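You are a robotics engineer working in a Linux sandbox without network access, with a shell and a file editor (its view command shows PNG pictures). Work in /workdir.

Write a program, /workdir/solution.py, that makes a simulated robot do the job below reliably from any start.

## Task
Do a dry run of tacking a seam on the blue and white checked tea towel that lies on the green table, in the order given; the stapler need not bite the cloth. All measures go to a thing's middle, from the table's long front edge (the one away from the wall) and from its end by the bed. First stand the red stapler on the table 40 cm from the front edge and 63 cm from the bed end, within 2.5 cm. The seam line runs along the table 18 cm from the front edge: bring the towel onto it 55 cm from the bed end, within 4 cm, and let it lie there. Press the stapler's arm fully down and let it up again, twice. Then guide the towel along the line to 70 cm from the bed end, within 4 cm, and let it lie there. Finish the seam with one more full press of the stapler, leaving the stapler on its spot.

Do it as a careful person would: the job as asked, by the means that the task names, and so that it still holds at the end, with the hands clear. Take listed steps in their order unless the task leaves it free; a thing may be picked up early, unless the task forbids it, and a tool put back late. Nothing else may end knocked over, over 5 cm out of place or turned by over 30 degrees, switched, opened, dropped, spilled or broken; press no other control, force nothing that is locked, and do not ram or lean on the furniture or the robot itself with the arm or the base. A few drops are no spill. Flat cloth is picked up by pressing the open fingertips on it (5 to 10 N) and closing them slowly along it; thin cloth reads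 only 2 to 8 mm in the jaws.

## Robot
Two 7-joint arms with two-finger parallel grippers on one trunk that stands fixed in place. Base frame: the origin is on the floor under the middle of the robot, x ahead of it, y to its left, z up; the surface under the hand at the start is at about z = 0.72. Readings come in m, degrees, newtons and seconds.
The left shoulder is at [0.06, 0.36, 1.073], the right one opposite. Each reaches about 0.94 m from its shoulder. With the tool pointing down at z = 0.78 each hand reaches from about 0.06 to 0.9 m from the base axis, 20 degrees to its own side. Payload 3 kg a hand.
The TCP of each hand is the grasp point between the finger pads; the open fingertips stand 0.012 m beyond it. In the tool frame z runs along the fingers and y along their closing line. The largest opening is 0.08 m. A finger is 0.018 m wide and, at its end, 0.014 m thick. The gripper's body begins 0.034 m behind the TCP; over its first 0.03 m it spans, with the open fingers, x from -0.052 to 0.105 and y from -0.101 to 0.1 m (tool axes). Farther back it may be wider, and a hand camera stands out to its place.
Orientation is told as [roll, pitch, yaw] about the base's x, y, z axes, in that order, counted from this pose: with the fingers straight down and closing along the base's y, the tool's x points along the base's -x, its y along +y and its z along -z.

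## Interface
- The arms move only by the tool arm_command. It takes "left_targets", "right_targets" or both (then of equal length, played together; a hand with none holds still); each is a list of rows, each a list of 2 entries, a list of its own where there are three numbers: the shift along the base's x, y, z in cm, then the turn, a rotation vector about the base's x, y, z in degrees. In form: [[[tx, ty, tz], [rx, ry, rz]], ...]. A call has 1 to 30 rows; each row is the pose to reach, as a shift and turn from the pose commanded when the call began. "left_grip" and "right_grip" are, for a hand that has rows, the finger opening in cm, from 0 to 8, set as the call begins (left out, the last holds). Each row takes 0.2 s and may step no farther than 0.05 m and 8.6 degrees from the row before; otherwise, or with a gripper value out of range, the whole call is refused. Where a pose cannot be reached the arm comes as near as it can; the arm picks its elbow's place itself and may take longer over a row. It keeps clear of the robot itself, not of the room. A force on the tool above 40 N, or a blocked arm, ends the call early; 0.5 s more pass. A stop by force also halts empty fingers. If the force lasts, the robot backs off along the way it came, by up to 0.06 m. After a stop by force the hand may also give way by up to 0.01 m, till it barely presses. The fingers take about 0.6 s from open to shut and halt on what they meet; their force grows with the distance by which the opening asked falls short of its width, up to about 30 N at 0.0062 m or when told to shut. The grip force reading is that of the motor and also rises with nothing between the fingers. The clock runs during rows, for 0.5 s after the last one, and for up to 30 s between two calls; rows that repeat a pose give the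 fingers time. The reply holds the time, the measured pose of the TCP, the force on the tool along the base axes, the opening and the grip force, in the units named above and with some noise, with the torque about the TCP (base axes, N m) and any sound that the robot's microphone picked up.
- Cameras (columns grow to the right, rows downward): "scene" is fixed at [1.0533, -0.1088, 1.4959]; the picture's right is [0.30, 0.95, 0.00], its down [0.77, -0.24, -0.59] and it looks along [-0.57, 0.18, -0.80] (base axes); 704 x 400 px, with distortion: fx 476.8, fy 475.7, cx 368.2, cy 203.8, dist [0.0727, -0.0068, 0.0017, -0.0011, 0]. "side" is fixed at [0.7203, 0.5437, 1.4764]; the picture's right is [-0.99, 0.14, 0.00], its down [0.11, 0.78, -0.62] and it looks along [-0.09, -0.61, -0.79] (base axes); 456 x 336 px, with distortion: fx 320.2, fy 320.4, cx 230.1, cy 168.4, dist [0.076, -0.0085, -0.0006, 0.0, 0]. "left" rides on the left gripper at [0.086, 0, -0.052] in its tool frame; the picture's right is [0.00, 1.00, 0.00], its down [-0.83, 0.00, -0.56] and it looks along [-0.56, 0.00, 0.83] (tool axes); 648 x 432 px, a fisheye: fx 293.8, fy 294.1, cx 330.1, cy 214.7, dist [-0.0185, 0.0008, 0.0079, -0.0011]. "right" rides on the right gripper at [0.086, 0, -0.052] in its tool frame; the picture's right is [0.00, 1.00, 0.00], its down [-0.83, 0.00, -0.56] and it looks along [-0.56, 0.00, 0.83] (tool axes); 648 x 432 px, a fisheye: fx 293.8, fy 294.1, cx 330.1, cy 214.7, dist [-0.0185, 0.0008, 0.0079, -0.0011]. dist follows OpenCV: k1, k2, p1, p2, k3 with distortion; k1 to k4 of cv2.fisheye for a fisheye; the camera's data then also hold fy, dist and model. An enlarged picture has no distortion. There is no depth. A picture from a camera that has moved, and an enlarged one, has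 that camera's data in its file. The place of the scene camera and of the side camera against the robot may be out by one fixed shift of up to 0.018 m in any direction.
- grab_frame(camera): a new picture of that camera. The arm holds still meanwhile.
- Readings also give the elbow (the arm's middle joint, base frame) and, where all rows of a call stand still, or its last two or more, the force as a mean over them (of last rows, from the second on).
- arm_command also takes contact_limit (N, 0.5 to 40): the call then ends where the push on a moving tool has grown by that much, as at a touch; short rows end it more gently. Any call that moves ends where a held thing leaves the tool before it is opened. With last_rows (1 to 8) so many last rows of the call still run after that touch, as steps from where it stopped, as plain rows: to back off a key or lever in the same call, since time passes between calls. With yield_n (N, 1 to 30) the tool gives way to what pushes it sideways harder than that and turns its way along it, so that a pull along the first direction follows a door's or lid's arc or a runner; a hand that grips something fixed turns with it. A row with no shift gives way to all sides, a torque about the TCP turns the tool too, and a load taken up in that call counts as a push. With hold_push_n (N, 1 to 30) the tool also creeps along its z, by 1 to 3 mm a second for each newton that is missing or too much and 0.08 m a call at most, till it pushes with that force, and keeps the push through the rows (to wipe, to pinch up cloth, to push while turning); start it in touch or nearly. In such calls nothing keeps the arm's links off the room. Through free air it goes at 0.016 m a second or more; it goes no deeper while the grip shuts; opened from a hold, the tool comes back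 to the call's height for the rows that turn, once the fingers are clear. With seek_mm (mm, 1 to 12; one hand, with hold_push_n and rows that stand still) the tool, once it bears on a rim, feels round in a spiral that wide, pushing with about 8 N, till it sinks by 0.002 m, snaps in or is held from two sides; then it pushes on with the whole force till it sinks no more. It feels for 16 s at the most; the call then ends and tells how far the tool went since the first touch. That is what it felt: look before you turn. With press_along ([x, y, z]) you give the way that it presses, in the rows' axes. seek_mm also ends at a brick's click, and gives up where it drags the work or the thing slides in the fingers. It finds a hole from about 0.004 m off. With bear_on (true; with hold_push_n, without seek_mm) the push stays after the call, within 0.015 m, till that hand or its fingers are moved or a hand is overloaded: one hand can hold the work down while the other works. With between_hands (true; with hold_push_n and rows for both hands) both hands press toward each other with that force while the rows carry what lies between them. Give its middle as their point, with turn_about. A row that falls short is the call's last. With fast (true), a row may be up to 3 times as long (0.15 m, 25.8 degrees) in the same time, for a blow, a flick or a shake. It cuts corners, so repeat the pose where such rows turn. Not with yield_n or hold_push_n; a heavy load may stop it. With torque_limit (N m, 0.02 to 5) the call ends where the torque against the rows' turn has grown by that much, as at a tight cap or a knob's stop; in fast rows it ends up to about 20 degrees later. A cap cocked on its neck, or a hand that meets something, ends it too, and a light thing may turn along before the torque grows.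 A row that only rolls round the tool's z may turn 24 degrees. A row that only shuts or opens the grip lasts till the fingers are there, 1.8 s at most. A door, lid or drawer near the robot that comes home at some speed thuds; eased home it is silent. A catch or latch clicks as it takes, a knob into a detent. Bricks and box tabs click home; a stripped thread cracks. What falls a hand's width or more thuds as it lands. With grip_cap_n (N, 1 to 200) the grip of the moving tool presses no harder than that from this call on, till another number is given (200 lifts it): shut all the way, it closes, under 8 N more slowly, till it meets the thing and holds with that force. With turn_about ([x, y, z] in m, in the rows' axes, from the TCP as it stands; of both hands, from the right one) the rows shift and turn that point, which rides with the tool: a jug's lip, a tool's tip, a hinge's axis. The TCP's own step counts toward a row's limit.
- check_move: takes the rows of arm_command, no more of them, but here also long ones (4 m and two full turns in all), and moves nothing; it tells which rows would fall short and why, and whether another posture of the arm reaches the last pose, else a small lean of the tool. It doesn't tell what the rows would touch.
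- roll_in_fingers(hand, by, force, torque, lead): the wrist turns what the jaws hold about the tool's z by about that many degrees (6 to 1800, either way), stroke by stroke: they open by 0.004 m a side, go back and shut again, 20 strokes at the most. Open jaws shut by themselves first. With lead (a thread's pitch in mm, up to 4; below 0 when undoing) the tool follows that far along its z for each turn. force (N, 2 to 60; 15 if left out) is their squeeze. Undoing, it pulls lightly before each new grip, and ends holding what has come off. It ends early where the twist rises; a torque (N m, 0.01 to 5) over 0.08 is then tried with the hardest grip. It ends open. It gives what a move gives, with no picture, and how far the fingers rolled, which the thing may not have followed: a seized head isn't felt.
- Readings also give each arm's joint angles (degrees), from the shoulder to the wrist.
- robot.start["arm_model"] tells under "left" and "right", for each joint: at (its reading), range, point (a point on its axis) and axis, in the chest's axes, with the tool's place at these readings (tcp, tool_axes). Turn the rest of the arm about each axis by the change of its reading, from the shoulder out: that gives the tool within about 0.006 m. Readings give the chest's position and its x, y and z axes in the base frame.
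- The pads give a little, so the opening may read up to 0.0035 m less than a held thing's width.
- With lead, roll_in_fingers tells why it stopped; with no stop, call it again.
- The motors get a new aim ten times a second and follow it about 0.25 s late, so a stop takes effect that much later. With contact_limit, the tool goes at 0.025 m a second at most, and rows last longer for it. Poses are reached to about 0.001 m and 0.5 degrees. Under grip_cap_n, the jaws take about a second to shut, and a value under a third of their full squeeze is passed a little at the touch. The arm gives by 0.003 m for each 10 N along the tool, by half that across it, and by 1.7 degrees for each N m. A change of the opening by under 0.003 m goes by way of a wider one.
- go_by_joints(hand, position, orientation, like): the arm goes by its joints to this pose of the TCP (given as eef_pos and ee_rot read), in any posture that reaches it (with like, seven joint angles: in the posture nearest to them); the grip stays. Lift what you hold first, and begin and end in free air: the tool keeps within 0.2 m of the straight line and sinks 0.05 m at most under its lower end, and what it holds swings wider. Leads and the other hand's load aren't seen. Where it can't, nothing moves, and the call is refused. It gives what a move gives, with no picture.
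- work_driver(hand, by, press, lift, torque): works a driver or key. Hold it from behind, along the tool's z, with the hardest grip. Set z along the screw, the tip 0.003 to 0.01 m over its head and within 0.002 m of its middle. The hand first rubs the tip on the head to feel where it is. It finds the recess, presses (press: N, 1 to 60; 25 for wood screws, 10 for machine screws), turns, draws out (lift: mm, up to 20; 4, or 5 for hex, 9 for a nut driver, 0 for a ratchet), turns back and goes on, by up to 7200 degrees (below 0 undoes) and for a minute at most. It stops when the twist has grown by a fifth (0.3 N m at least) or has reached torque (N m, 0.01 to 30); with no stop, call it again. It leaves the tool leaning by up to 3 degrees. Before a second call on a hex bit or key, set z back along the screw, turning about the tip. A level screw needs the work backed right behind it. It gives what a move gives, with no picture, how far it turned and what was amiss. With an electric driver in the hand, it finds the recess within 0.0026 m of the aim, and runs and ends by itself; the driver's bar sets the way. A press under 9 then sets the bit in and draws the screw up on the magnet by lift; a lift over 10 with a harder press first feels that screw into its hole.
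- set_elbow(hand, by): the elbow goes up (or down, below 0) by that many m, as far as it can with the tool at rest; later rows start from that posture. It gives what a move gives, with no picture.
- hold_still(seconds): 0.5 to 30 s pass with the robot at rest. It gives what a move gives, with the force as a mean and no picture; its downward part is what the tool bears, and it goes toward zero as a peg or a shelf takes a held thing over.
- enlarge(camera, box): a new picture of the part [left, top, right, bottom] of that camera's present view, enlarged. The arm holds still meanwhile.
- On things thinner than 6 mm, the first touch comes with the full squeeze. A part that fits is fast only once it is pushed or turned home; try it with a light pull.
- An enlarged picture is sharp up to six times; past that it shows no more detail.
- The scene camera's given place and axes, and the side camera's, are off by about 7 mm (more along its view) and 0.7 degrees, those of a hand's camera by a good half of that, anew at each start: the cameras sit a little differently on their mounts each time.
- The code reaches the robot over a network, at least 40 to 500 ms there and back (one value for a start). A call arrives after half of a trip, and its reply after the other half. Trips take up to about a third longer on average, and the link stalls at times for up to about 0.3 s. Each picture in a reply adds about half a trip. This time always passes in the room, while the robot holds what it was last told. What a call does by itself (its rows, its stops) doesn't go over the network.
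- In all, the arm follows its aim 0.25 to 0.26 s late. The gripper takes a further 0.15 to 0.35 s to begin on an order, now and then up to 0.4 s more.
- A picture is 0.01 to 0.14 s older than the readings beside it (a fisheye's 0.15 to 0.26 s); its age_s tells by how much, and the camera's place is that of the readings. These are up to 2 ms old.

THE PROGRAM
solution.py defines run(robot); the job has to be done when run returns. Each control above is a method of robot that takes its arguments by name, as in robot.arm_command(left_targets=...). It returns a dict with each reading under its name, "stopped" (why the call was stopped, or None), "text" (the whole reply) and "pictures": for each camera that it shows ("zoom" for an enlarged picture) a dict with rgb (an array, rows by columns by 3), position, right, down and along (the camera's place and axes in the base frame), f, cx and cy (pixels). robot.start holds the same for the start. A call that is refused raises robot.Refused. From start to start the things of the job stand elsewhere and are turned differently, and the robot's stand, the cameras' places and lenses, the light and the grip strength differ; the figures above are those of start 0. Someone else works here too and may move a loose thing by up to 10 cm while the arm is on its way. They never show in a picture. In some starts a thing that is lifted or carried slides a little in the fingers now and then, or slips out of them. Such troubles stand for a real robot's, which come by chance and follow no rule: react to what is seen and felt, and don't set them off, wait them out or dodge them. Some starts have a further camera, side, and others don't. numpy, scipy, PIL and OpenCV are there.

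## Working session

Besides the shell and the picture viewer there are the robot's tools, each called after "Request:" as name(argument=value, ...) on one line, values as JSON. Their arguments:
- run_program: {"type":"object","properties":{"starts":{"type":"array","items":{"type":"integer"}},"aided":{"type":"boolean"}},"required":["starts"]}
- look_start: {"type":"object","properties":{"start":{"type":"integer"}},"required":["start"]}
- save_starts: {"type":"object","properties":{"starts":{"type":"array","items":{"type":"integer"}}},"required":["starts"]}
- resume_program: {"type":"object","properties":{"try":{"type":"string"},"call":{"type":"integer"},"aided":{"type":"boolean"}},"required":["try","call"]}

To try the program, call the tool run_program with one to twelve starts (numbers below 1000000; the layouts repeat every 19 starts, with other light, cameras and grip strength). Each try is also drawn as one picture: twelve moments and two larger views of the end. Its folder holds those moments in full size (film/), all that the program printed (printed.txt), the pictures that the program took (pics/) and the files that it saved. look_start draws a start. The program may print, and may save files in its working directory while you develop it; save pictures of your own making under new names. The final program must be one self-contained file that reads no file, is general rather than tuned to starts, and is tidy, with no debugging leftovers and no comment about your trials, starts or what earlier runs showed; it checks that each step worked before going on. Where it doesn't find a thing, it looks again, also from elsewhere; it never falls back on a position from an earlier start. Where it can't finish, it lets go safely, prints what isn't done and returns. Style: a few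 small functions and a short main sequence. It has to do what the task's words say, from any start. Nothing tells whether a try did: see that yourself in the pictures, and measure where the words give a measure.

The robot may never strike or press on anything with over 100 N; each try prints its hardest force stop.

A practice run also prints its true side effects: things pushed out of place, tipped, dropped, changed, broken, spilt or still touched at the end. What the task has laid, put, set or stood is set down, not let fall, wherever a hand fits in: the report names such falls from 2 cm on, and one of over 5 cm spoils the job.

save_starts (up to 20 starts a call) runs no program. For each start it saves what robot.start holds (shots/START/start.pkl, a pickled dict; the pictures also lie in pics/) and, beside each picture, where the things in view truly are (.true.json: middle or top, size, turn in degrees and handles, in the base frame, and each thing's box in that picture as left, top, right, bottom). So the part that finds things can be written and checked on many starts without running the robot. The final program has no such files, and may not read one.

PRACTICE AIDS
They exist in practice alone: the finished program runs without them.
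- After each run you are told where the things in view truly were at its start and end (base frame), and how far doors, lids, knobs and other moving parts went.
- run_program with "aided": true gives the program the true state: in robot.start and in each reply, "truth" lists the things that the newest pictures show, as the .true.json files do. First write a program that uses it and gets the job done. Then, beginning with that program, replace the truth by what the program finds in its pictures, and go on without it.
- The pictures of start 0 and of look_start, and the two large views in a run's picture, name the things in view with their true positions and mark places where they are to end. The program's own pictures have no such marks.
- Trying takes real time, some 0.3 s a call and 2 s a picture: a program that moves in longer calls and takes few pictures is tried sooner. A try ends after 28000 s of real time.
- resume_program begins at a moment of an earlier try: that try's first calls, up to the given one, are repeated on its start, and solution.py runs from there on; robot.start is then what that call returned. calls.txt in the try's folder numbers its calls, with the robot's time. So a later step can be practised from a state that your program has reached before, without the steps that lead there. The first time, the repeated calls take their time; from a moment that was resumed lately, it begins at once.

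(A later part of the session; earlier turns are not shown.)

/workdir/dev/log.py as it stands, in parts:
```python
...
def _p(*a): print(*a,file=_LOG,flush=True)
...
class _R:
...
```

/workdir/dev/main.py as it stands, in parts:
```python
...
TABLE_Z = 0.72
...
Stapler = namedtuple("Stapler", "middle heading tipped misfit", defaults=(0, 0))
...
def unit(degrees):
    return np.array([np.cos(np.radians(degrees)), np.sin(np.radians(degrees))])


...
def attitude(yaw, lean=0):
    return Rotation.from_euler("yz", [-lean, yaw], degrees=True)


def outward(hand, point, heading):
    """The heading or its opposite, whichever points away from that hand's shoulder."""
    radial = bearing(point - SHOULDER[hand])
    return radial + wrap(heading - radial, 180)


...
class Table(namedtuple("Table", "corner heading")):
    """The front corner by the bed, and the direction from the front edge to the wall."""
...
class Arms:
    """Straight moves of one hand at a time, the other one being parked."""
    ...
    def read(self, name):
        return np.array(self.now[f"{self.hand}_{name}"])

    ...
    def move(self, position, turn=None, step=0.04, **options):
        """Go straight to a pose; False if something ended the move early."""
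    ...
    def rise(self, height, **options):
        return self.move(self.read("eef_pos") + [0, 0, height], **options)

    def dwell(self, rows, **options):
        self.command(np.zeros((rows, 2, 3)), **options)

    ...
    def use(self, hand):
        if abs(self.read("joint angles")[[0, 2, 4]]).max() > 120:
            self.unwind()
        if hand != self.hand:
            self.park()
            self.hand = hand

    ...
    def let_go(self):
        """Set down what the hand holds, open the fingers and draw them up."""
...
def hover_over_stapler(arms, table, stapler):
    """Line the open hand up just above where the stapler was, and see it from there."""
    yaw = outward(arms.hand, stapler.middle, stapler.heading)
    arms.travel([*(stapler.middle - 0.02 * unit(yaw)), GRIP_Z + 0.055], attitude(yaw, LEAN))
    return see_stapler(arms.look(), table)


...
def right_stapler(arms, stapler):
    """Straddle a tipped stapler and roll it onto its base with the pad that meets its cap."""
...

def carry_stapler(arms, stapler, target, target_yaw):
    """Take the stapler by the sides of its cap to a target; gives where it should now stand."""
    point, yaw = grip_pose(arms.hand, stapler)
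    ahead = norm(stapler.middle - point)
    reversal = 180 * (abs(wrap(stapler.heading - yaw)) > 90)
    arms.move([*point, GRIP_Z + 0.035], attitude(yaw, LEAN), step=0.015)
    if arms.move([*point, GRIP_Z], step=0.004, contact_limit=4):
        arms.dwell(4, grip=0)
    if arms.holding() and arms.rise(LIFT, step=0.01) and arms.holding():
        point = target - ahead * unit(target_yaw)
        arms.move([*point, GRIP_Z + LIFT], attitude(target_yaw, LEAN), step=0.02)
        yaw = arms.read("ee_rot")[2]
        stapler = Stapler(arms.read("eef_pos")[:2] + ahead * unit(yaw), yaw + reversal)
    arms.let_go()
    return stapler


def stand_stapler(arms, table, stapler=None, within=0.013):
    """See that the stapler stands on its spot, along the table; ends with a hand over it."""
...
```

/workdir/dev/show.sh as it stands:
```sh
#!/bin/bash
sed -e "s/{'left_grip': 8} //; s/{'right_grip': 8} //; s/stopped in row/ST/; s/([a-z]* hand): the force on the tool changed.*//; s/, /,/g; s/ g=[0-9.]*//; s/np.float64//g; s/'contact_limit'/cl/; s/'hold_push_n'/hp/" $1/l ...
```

Request:
resume_program(try="015_start2016", call=19, aided=true)

```text
start 2016: the program ran to its end; ended at 33 s after 2 calls; force stops 0; side effects: none; picture: runs/018_start2016/film.png
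truly, at the start (base frame, m): stapler middle [0.54, -0.118, 0.736], turned 0.0 degrees; green table top [0.717, 0.135, 0.72], turned -90.0 degrees; tea towel middle [0.56, 0.442, 0.723], its own corners [[0.393, 0.556, 0.721], [0.395, 0.551, 0.723], [0.402, 0.552, 0.724], [0.406, 0.552, 0.726]], 26% lying open; stapler arm middle [0.541, -0.118, 0.761], turned to -0.0 degrees (shut 0.0, open 9.0); index card middle [0.704, -0.26, 0.72], turned -88.0 degrees; index card middle [0.797, -0.265, 0.72], turned -94.0 degrees; rubber stamp middle [0.874, -0.27, 0.759], turned -82.0 degrees; ink pad middle [0.789, -0.41, 0.728], turned -90.0 degrees; plastic basket middle [1.004, -0.32, 0.769], turned -88.0 degrees
truly, at the end (base frame, m): stapler middle [0.756, 0.121, 0.736], turned -85.0 degrees; green table top [0.717, 0.135, 0.72], turned -90.0 degrees; tea towel middle [0.56, 0.442, 0.723], its own corners [[0.393, 0.556, 0.721], [0.395, 0.551, 0.723], [0.402, 0.552, 0.724], [0.406, 0.552, 0.726]], 26% lying open; stapler arm middle [0.756, 0.12, 0.761], turned to -0.0 degrees (shut 0.0, open 9.0); front half of issue eighteen middle [0.95, 0.295, 0.724], turned to -0.0 degrees (shut 0.0, open 178.0); magazine middle [0.95, 0.295, 0.721], turned -87.0 degrees; front half of issue sixteen middle [1.026, 0.265, 0.734], turned to -0.0 degrees (shut 0.0, open 178.0); magazine middle [1.026, 0.265, 0.731], turned -138.0 degrees; front half of issue seventeen middle [1.033, 0.314, 0.729], turned to -0.0 degrees (shut 0.0, open 178.0); front half of issue fifteen middle [1.066, 0.34, 0.739], turned to -0.0 degrees (shut 0.0, open 178.0); front half of issue fourteen middle [1.069, 0.337, 0.744], turned to -0.0 degrees (shut 0.0, open 178.0); magazine middle [1.066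, 0.34, 0.736], turned -143.0 degrees; magazine middle [1.069, 0.337, 0.741], turned -144.0 degrees; index card middle [0.704, -0.26, 0.72], turned -88.0 degrees; index card middle [0.797, -0.265, 0.72], turned -94.0 degrees; rubber stamp middle [0.874, -0.27, 0.759], turned -82.0 degrees
truly, parts that move: stapler arm turns from 0 (shut) to 9 (open) degrees: -0 at the start, -0 to -0 on the way, -0 at the end; front half of issue eighteen turns from 0 (shut) to 178 (open) degrees: -0 at the start, -0 to -0 on the way, -0 at the end; front half of issue sixteen turns from 0 (shut) to 178 (open) degrees: -0 at the start, -0 to -0 on the way, -0 at the end; front half of issue seventeen turns from 0 (shut) to 178 (open) degrees: -0 at the start, -0 to -0 on the way, -0 at the end; front half of issue fifteen turns from 0 (shut) to 178 (open) degrees: -0 at the start, -0 to -0 on the way, -0 at the end; front half of issue fourteen turns from 0 (shut) to 178 (open) degrees: -0 at the start, -0 to -0 on the way, -0 at the end
```

```bash
cd /workdir && dev/show.sh runs/018_start2016 | sed -E 's/ tea towel.*//; s/ J=[^ ]*//' | head -36
```

```text
t=33.1 l n=1 p=[0.7536,0.1387,0.821] r=[0.1,-20.3,-85.2] F=[0.5,-0.1,-0.1] o=0.0798  
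   pic left stapler [0.756,0.121,0.736] -85.0 0
== see_stapler Stapler([0.7564 0.1202],-85.0,0.8,T0)
```

```bash
cd /workdir && ls runs | tail -4 && grep -n "def right_stapler\|^LIFT" dev/main.py && cat > dev/exp.py <<'E'

def run(robot):
    arms=Arms(_R(robot)); arms.hand='left'; table=Table(np.array([0.352,0.747]),0)
    st=Stapler(arms.read('eef_pos')[:2],arms.read('ee_rot')[2])
    arms.let_go()
    for _ in range(3):
        st=hover_over_stapler(arms,table,st)
        if not st or not st.tipped: break
        right_stapler(arms,st)
E
cat dev/main.py dev/log.py dev/exp.py > solution.py
```

```text
015_start2016
016_start2009
017_start2016
018_start2016
23:LIFT = 0.036  # so that the fingers pass over a stapler that has slipped out of them
415:def right_stapler(arms, stapler):
```

Request:
resume_program(try="015_start2016", call=17)

```text
start 2016: the program ran to its end; ended at 73 s after 26 calls; force stops 0; side effects: stapler tipped; picture: runs/019_start2016/film.png
truly, at the start (base frame, m): stapler middle [0.54, -0.118, 0.736], turned 0.0 degrees; green table top [0.717, 0.135, 0.72], turned -90.0 degrees; tea towel middle [0.56, 0.442, 0.723], its own corners [[0.393, 0.556, 0.721], [0.395, 0.551, 0.723], [0.402, 0.552, 0.724], [0.406, 0.552, 0.726]], 26% lying open; stapler arm middle [0.541, -0.118, 0.761], turned to -0.0 degrees (shut 0.0, open 9.0); index card middle [0.704, -0.26, 0.72], turned -88.0 degrees; index card middle [0.797, -0.265, 0.72], turned -94.0 degrees; rubber stamp middle [0.874, -0.27, 0.759], turned -82.0 degrees; ink pad middle [0.789, -0.41, 0.728], turned -90.0 degrees; plastic basket middle [1.004, -0.32, 0.769], turned -88.0 degrees
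truly, at the end (base frame, m): stapler middle [0.638, -0.025, 0.739], turned 7.0 degrees; green table top [0.717, 0.135, 0.72], turned -90.0 degrees; tea towel middle [0.56, 0.442, 0.723], its own corners [[0.393, 0.556, 0.721], [0.395, 0.551, 0.723], [0.402, 0.552, 0.724], [0.406, 0.552, 0.726]], 26% lying open; stapler arm middle [0.637, 0.0, 0.738], turned to -0.0 degrees (shut 0.0, open 9.0); index card middle [0.704, -0.26, 0.72], turned -88.0 degrees; index card middle [0.797, -0.265, 0.72], turned -94.0 degrees; rubber stamp middle [0.874, -0.27, 0.759], turned -82.0 degrees; ink pad middle [0.789, -0.41, 0.728], turned -90.0 degrees
truly, parts that move: stapler arm turns from 0 (shut) to 9 (open) degrees: -0 at the start, -0 to -0 on the way, -0 at the end; front half of issue eighteen turns from 0 (shut) to 178 (open) degrees: -0 at the start, -0 to -0 on the way, -0 at the end; front half of issue sixteen turns from 0 (shut) to 178 (open) degrees: -0 at the start, -0 to -0 on the way, -0 at the end; front half of issue seventeen turns from 0 (shut) to 178 (open) degrees: -0 at the start, -0 to -0 on the way, -0 at the end
```

```bash
cd /workdir && d=$(ls -d runs/*_start2016 | tail -1); echo $d; dev/show.sh $d | sed -E 's/ tea towel.*//; s/ J=[^ ]*//' | head -36
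```

```text
runs/019_start2016
t=30.2 l n=2 p=[0.6894,0.0434,0.7872] r=[0.5,-20.2,-58.6] F=[0.1,0.2,-0.4] o=0.0801  
t=31.4 l n=3 {} p=[0.6894,0.0436,0.838] r=[0.5,-20.2,-58.6] F=[0.9,0.1,-0.2] o=0.0801  
t=32.4 l n=1 p=[0.6799,0.0636,0.8205] r=[0.0,-20.2,-58.4] F=[-0.1,-0.2,0.1] o=0.0801  
   pic left
== see_stapler Stapler([0.6736 0.0424],-39.5,0.8,T1)
>> right_stapler
t=33.7 l n=2 {} p=[0.6631,0.0531,0.8013] r=[-0.2,-19.7,-46.3] F=[-0.3,-0.6,-1.7] o=0.0801  
t=37.6 l n=16 {cl: 4} p=[0.6639,0.053,0.7409] r=[-0.3,-19.8,-46.2] F=[0.1,-0.1,-0.3] o=0.0801  
t=39.2 l n=5 {} p=[0.6524,0.0422,0.7408] r=[-0.2,-19.8,-46.2] F=[0.0,0.6,0.3] o=0.0801  
t=41.6 l n=9 {} p=[0.6377,0.028,0.7683] r=[-0.3,-19.8,-46.2] F=[0.7,1.5,-0.3] o=0.0801  
t=44.0 l n=9 {} p=[0.6168,0.0084,0.7852] r=[-0.3,-19.8,-46.3] F=[0.6,0.4,0.1] o=0.0801  
t=45.4 l n=3 {} p=[0.6169,0.009,0.8212] r=[-0.3,-19.8,-46.2] F=[1.1,0.5,0.9] o=0.0801  
== right_stapler None
t=46.4 l n=2 p=[0.6585,0.0554,0.8211] r=[0.0,-19.9,-39.4] F=[-0.6,0.1,-0.4] o=0.0801  
   pic left
== see_stapler Stapler([0.6587 0.0313],-26.4,0.9,T1)
>> right_stapler
t=47.8 l n=2 {} p=[0.6466,0.0395,0.8013] r=[0.0,-20.0,-33.5] F=[0.8,0.5,-0.4] o=0.0801  
t=51.6 l n=16 {cl: 4} p=[0.6452,0.0387,0.7409] r=[0.0,-20.0,-33.7] F=[0.9,0.3,-0.4] o=0.0801  
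t=53.2 l n=5 {} p=[0.6366,0.0256,0.7408] r=[0.1,-20.0,-33.6] F=[0.4,1.2,-0.4] o=0.0801  
t=55.6 l n=9 {} p=[0.6258,0.0093,0.7683] r=[0.1,-20.0,-33.6] F=[0.7,0.5,0.3] o=0.0801  
t=58.1 l n=9 {} p=[0.6103,-0.0142,0.7853] r=[0.0,-20.0,-33.6] F=[-0.6,0.2,0.0] o=0.0801  
t=59.3 l n=3 {} p=[0.6105,-0.0143,0.8207] r=[0.0,-20.0,-33.6] F=[-0.2,-0.3,-1.0] o=0.0801  
== right_stapler None
t=60.3 l n=2 p=[0.6403,0.0405,0.8217] r=[-0.1,-19.9,-26.5] F=[-0.2,-0.4,0.7] o=0.0801  
   pic left
== see_stapler Stapler([0.6431 0.01  ],-9.0,0.8,T1)
>> right_stapler
t=61.9 l n=3 {} p=[0.6296,0.013,0.8007] r=[0.1,-20.3,-15.8] F=[-0.6,0.3,-0.5] o=0.0801  
t=65.5 l n=15 {cl: 4} p=[0.6279,0.0148,0.7416] r=[0.1,-20.3,-15.9] F=[-0.1,-0.1,-0.1] o=0.0801  
t=67.1 l n=5 {} p=[0.6235,0.0,0.7414] r=[0.1,-20.3,-15.9] F=[0.6,1.7,0.4] o=0.0801  
t=69.5 l n=9 {} p=[0.6181,-0.0193,0.7691] r=[0.1,-20.3,-15.9] F=[-0.2,0.4,-0.4] o=0.0801  
t=72.0 l n=9 {} p=[0.6106,-0.0468,0.7865] r=[0.1,-20.3,-15.9] F=[-0.1,0.0,-0.3] o=0.0801  
t=73.2 l n=3 {} p=[0.6096,-0.0465,0.8218] r=[0.1,-20.3,-15.9] F=[0.0,-0.3,-0.5] o=0.0801  
== right_stapler None
```

```bash
cd /workdir && python3 - <<'E'
s=open('dev/main.py').read()
i=s.index('def right_stapler'); j=s.index('def carry_stapler')
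s=s[:i]+'''def right_stapler(arms, stapler):
    """Roll a tipped stapler upright: bear on the upturned edge of its base and draw it outward."""
    yaw = outward(arms.hand, stapler.middle, stapler.heading)
    to_base = unit(stapler.heading - 97 * stapler.tipped)
    edge = stapler.middle + 0.03 * to_base
    arms.move([*edge, TABLE_Z + 0.085], attitude(yaw, 12), step=0.01, grip=0)
    arms.dwell(2)
    if not arms.rise(-0.045, step=0.002, contact_limit=3):
        arms.dwell(3, hold_push_n=8)
        arms.move(arms.read("eef_pos") + [*(0.05 * to_base), 0], step=0.005, hold_push_n=8)
    arms.rise(TABLE_Z + 0.1 - arms.read("eef_pos")[2], step=0.015)


'''+s[j:]
open('dev/main.py','w').write(s)
E
cat dev/main.py dev/log.py dev/exp.py > solution.py
```

```text
(no output)
```

Request:
resume_program(try="015_start2016", call=17)

```text
start 2016: the program ran to its end; ended at 32 s after 4 calls; force stops 0; side effects: none; picture: runs/020_start2016/film.png
truly, at the start (base frame, m): stapler middle [0.54, -0.118, 0.736], turned 0.0 degrees; green table top [0.717, 0.135, 0.72], turned -90.0 degrees; tea towel middle [0.56, 0.442, 0.723], its own corners [[0.393, 0.556, 0.721], [0.395, 0.551, 0.723], [0.402, 0.552, 0.724], [0.406, 0.552, 0.726]], 26% lying open; stapler arm middle [0.541, -0.118, 0.761], turned to -0.0 degrees (shut 0.0, open 9.0); index card middle [0.704, -0.26, 0.72], turned -88.0 degrees; index card middle [0.797, -0.265, 0.72], turned -94.0 degrees; rubber stamp middle [0.874, -0.27, 0.759], turned -82.0 degrees; ink pad middle [0.789, -0.41, 0.728], turned -90.0 degrees; plastic basket middle [1.004, -0.32, 0.769], turned -88.0 degrees
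truly, at the end (base frame, m): stapler middle [0.593, -0.062, 0.736], turned -2.0 degrees; green table top [0.717, 0.135, 0.72], turned -90.0 degrees; tea towel middle [0.56, 0.442, 0.723], its own corners [[0.393, 0.556, 0.721], [0.395, 0.551, 0.723], [0.402, 0.552, 0.724], [0.406, 0.552, 0.726]], 26% lying open; stapler arm middle [0.595, -0.062, 0.761], turned to -0.0 degrees (shut 0.0, open 9.0); index card middle [0.704, -0.26, 0.72], turned -88.0 degrees; index card middle [0.797, -0.265, 0.72], turned -94.0 degrees; rubber stamp middle [0.874, -0.27, 0.759], turned -82.0 degrees; front half of issue eighteen middle [0.95, 0.295, 0.724], turned to -0.0 degrees (shut 0.0, open 178.0); magazine middle [0.95, 0.295, 0.721], turned -87.0 degrees
truly, parts that move: stapler arm turns from 0 (shut) to 9 (open) degrees: -0 at the start, -0 to 0.1 on the way, -0 at the end; front half of issue eighteen turns from 0 (shut) to 178 (open) degrees: -0 at the start, -0 to -0 on the way, -0 at the end
```

```bash
cd /workdir && d=$(ls -d runs/*_start2016 | tail -1); echo $d; dev/show.sh $d | sed -E 's/ tea towel.*//; s/ J=[^ ]*//' | sed -n 4,28p
```

```text
runs/020_start2016
   pic left
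== see_stapler Stapler([ 0.5919 -0.0632],-0.8,0.8,T0)
```

```bash
cd /workdir && cat > dev/exp.py <<'E'

def tip(arms,st,side):
    yaw=outward(arms.hand,st.middle,st.heading); d=unit(st.heading+90*side)
    p=st.middle-0.042*d
    arms.move([*p,TABLE_Z+0.09],attitude(yaw,12),step=0.01,grip=0); arms.dwell(2)
    arms.move([*p,TABLE_Z+0.062],step=0.006)
    arms.move([*(p+0.06*d),TABLE_Z+0.060],step=0.015); arms.rise(0.04)
def run(robot):
    arms=Arms(_R(robot)); T={t['name']:t for t in robot.start['truth']}
    table=Table(np.array(T['green table']['top'][:2])+[-0.365,0.612],0)
    st=Stapler(np.array(T['stapler']['centre'][:2]),0); arms.use('left')
    st=hover_over_stapler(arms,table,st)
    for side in (1,-1,1,-1):
        _p('#### tip',side); tip(arms,st,side); _p('#### right')
        for _ in range(4):
            st=hover_over_stapler(arms,table,st) or st
            if not st.tipped: break
            right_stapler(arms,st)
        if st.tipped: return
        if side==-1: st=stand_stapler(arms,table,st)
E
cat dev/main.py dev/log.py dev/exp.py > solution.py
```

```text
(no output)
```

Request:
run_program(starts=[116], aided=true)

```text
start 116: the program ran to its end; ended at 204 s after 116 calls; force stops 0; side effects: none; picture: runs/021_start116/film.png
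truly, at the start (base frame, m): stapler middle [0.54, -0.118, 0.736], turned 0.0 degrees; green table top [0.717, 0.135, 0.72], turned -90.0 degrees; tea towel middle [0.56, 0.442, 0.723], its own corners [[0.393, 0.556, 0.721], [0.395, 0.551, 0.723], [0.402, 0.552, 0.724], [0.406, 0.552, 0.726]], 26% lying open; stapler arm middle [0.541, -0.118, 0.761], turned to -0.0 degrees (shut 0.0, open 9.0); index card middle [0.704, -0.26, 0.72], turned -88.0 degrees; index card middle [0.797, -0.265, 0.72], turned -94.0 degrees; ink pad middle [0.789, -0.41, 0.728], turned -90.0 degrees; rubber stamp middle [0.874, -0.27, 0.759], turned -82.0 degrees; front half of issue eighteen middle [0.95, 0.295, 0.724], turned to -0.0 degrees (shut 0.0, open 178.0); magazine middle [0.95, 0.295, 0.721], turned -87.0 degrees
truly, at the end (base frame, m): stapler middle [0.746, 0.117, 0.736], turned -86.0 degrees; green table top [0.717, 0.135, 0.72], turned -90.0 degrees; tea towel middle [0.56, 0.442, 0.723], its own corners [[0.393, 0.556, 0.721], [0.395, 0.551, 0.723], [0.402, 0.552, 0.724], [0.406, 0.552, 0.726]], 26% lying open; stapler arm middle [0.746, 0.115, 0.761], turned to -0.0 degrees (shut 0.0, open 9.0); front half of issue eighteen middle [0.95, 0.295, 0.724], turned to -0.0 degrees (shut 0.0, open 178.0); magazine middle [0.95, 0.295, 0.721], turned -87.0 degrees; front half of issue sixteen middle [1.026, 0.265, 0.734], turned to -0.0 degrees (shut 0.0, open 178.0); magazine middle [1.026, 0.265, 0.731], turned -138.0 degrees; front half of issue seventeen middle [1.033, 0.314, 0.729], turned to -0.0 degrees (shut 0.0, open 178.0); front half of issue fifteen middle [1.066, 0.34, 0.739], turned to -0.0 degrees (shut 0.0, open 178.0); front half of issue fourteen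 middle [1.069, 0.337, 0.744], turned to -0.0 degrees (shut 0.0, open 178.0); magazine middle [1.066, 0.34, 0.736], turned -143.0 degrees; magazine middle [1.069, 0.337, 0.741], turned -144.0 degrees; index card middle [0.704, -0.26, 0.72], turned -88.0 degrees; index card middle [0.797, -0.265, 0.72], turned -94.0 degrees; rubber stamp middle [0.874, -0.27, 0.759], turned -82.0 degrees
truly, parts that move: stapler arm turns from 0 (shut) to 9 (open) degrees: -0 at the start, -0 to 3.3 on the way, -0 at the end; front half of issue eighteen turns from 0 (shut) to 178 (open) degrees: -0 at the start, -0 to -0 on the way, -0 at the end; front half of issue sixteen turns from 0 (shut) to 178 (open) degrees: -0 at the start, -0 to -0 on the way, -0 at the end; front half of issue seventeen turns from 0 (shut) to 178 (open) degrees: -0 at the start, -0 to -0 on the way, -0 at the end; front half of issue fifteen turns from 0 (shut) to 178 (open) degrees: -0 at the start, -0 to -0 on the way, -0 at the end; front half of issue fourteen turns from 0 (shut) to 178 (open) degrees: -0 at the start, -0 to -0 on the way, -0 at the end
```

```bash
cd /workdir && d=$(ls -d runs/*_start116 | tail -1); echo $d; dev/show.sh $d | sed -E 's/ tea towel.*//; s/ J=[^ ]*//; s/\[.(left|right) hand out of reach.*/OOR/' | grep "#### tip\|pic\|hp:\|cl: 3\|see_st\|OOR\|>> carry" | head -50
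```

```text
runs/021_start116
   pic left stapler [0.548,-0.155,0.736] -14.0 0
== see_stapler Stapler([ 0.5391 -0.1192],-0.5,0.4,T0)
#### tip 1
   pic left stapler [0.561,-0.205,0.736] -28.0 0
== see_stapler Stapler([ 0.5658 -0.2106],-28.3,1.0,T0)
#### tip -1
   pic left stapler [0.543,-0.242,0.739] -27.0 91
== see_stapler Stapler([ 0.5375 -0.2764],167.0,2.0,T1)
t=34.2 l n=23 {cl: 3} p=[0.548,-0.2497,0.7696] r=[0.0,-11.8,-13.2] F=[-0.7,0.3,0.5] o=0.0 ST 19 
t=35.5 l n=3 {hp: 8} p=[0.5486,-0.2509,0.7692] r=[0.0,-11.9,-13.2] F=[-2.3,0.6,7.7] o=0.0  
t=38.4 l n=11 {hp: 8} p=[0.5678,-0.2044,0.7682] r=[-0.4,-12.0,-13.2] F=[1.4,0.0,6.2] o=0.0  
   pic left stapler [0.547,-0.23,0.739] -25.0 91
== see_stapler Stapler([ 0.5405 -0.2442],-25.6,0.9,T-1)
t=51.6 l n=23 {cl: 3} p=[0.55,-0.2182,0.7718] r=[-0.3,-12.1,-25.7] F=[0.2,0.8,0.1] o=0.0002 ST 20 
t=52.9 l n=3 {hp: 8} p=[0.5503,-0.2185,0.7717] r=[-0.4,-12.1,-25.7] F=[-1.1,2.4,7.6] o=0.0002  
t=55.8 l n=11 {hp: 8} p=[0.569,-0.172,0.7533] r=[-0.4,-12.0,-25.7] F=[-0.5,0.2,1.6] o=0.0002  
   pic left stapler [0.56,-0.2,0.736] -24.0 0
== see_stapler Stapler([ 0.5625 -0.198 ],-23.0,0.6,T0)
   pic right stapler [0.56,-0.2,0.736] -24.0 0
== see_stapler Stapler([ 0.5686 -0.2047],-24.5,0.8,T0)
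>> carry_stapler
t=86.3 r n=22 {cl: 3} p=[0.5221,0.109,0.7648] r=[-0.1,-20.3,-0.4] F=[0.5,-0.2,-1.2] o=0.0352 ST 21 
   pic left stapler [0.513,0.11,0.736] -1.0 0
== see_stapler Stapler([0.5132 0.1087],-0.9,0.5,T0)
>> carry_stapler
   pic left stapler [0.501,0.108,0.736] 0.0 0
== see_stapler Stapler([0.5003 0.1073],-0.2,0.4,T0)
>> carry_stapler
t=125.7 l n=23 {cl: 3} p=[0.7522,0.1162,0.7673] r=[0.0,-20.1,-85.2] F=[-0.8,0.4,-1.7] o=0.0355 ST 20 
   pic left stapler [0.752,0.116,0.736] -85.0 0
== see_stapler Stapler([0.7511 0.1169],-85.0,0.5,T0)
#### tip 1
   pic left stapler [0.792,0.118,0.739] -87.0 91
== see_stapler Stapler([0.8444 0.105 ],94.2,2.0,T1)
t=142.3 l n=13 {'left_grip': 0} p=[0.8426,0.112,0.8093] r=[0.1,-13.8,-85.4] F=[0.1,1.0,0.8] o=0.0001  OOR
t=146.0 l n=23 {cl: 3} p=[0.8417,0.1136,0.7929] r=[0.1,-13.9,-85.4] F=[0.3,-0.4,0.0] o=0.0001  OOR
   pic left stapler [0.792,0.118,0.739] -87.0 91
== see_stapler Stapler([0.8058 0.1199],-87.6,0.9,T1)
t=156.5 l n=23 {cl: 3} p=[0.7753,0.1224,0.7718] r=[0.1,-12.1,-87.6] F=[0.5,-0.5,0.0] o=0.0001 ST 18 
t=157.8 l n=3 {hp: 8} p=[0.7763,0.1221,0.7716] r=[0.4,-12.0,-87.6] F=[-2.7,3.0,9.0] o=0.0001  
t=160.6 l n=11 {hp: 8} p=[0.7257,0.1227,0.7525] r=[0.2,-12.1,-87.6] F=[-1.1,-0.4,-0.3] o=0.0001  
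   pic left stapler [0.759,0.117,0.736] -88.0 0
== see_stapler Stapler([0.7477 0.1123],-90.9,1.5,T0)
#### tip -1
   pic left stapler [0.711,0.114,0.739] -87.0 91
== see_stapler Stapler([0.6556 0.0956],91.1,2.1,T-1)
t=182.8 l n=23 {cl: 3} p=[0.6257,0.0932,0.7581] r=[-0.2,-12.1,-88.8] F=[0.0,-0.4,-0.6] o=0.0  
   pic left stapler [0.711,0.114,0.739] -87.0 91
== see_stapler Stapler([0.6947 0.1145],-86.5,1.0,T-1)
t=194.2 l n=23 {cl: 3} p=[0.7225,0.1176,0.7718] r=[0.2,-12.0,-86.3] F=[1.0,0.8,1.0] o=0.0 ST 19 
```

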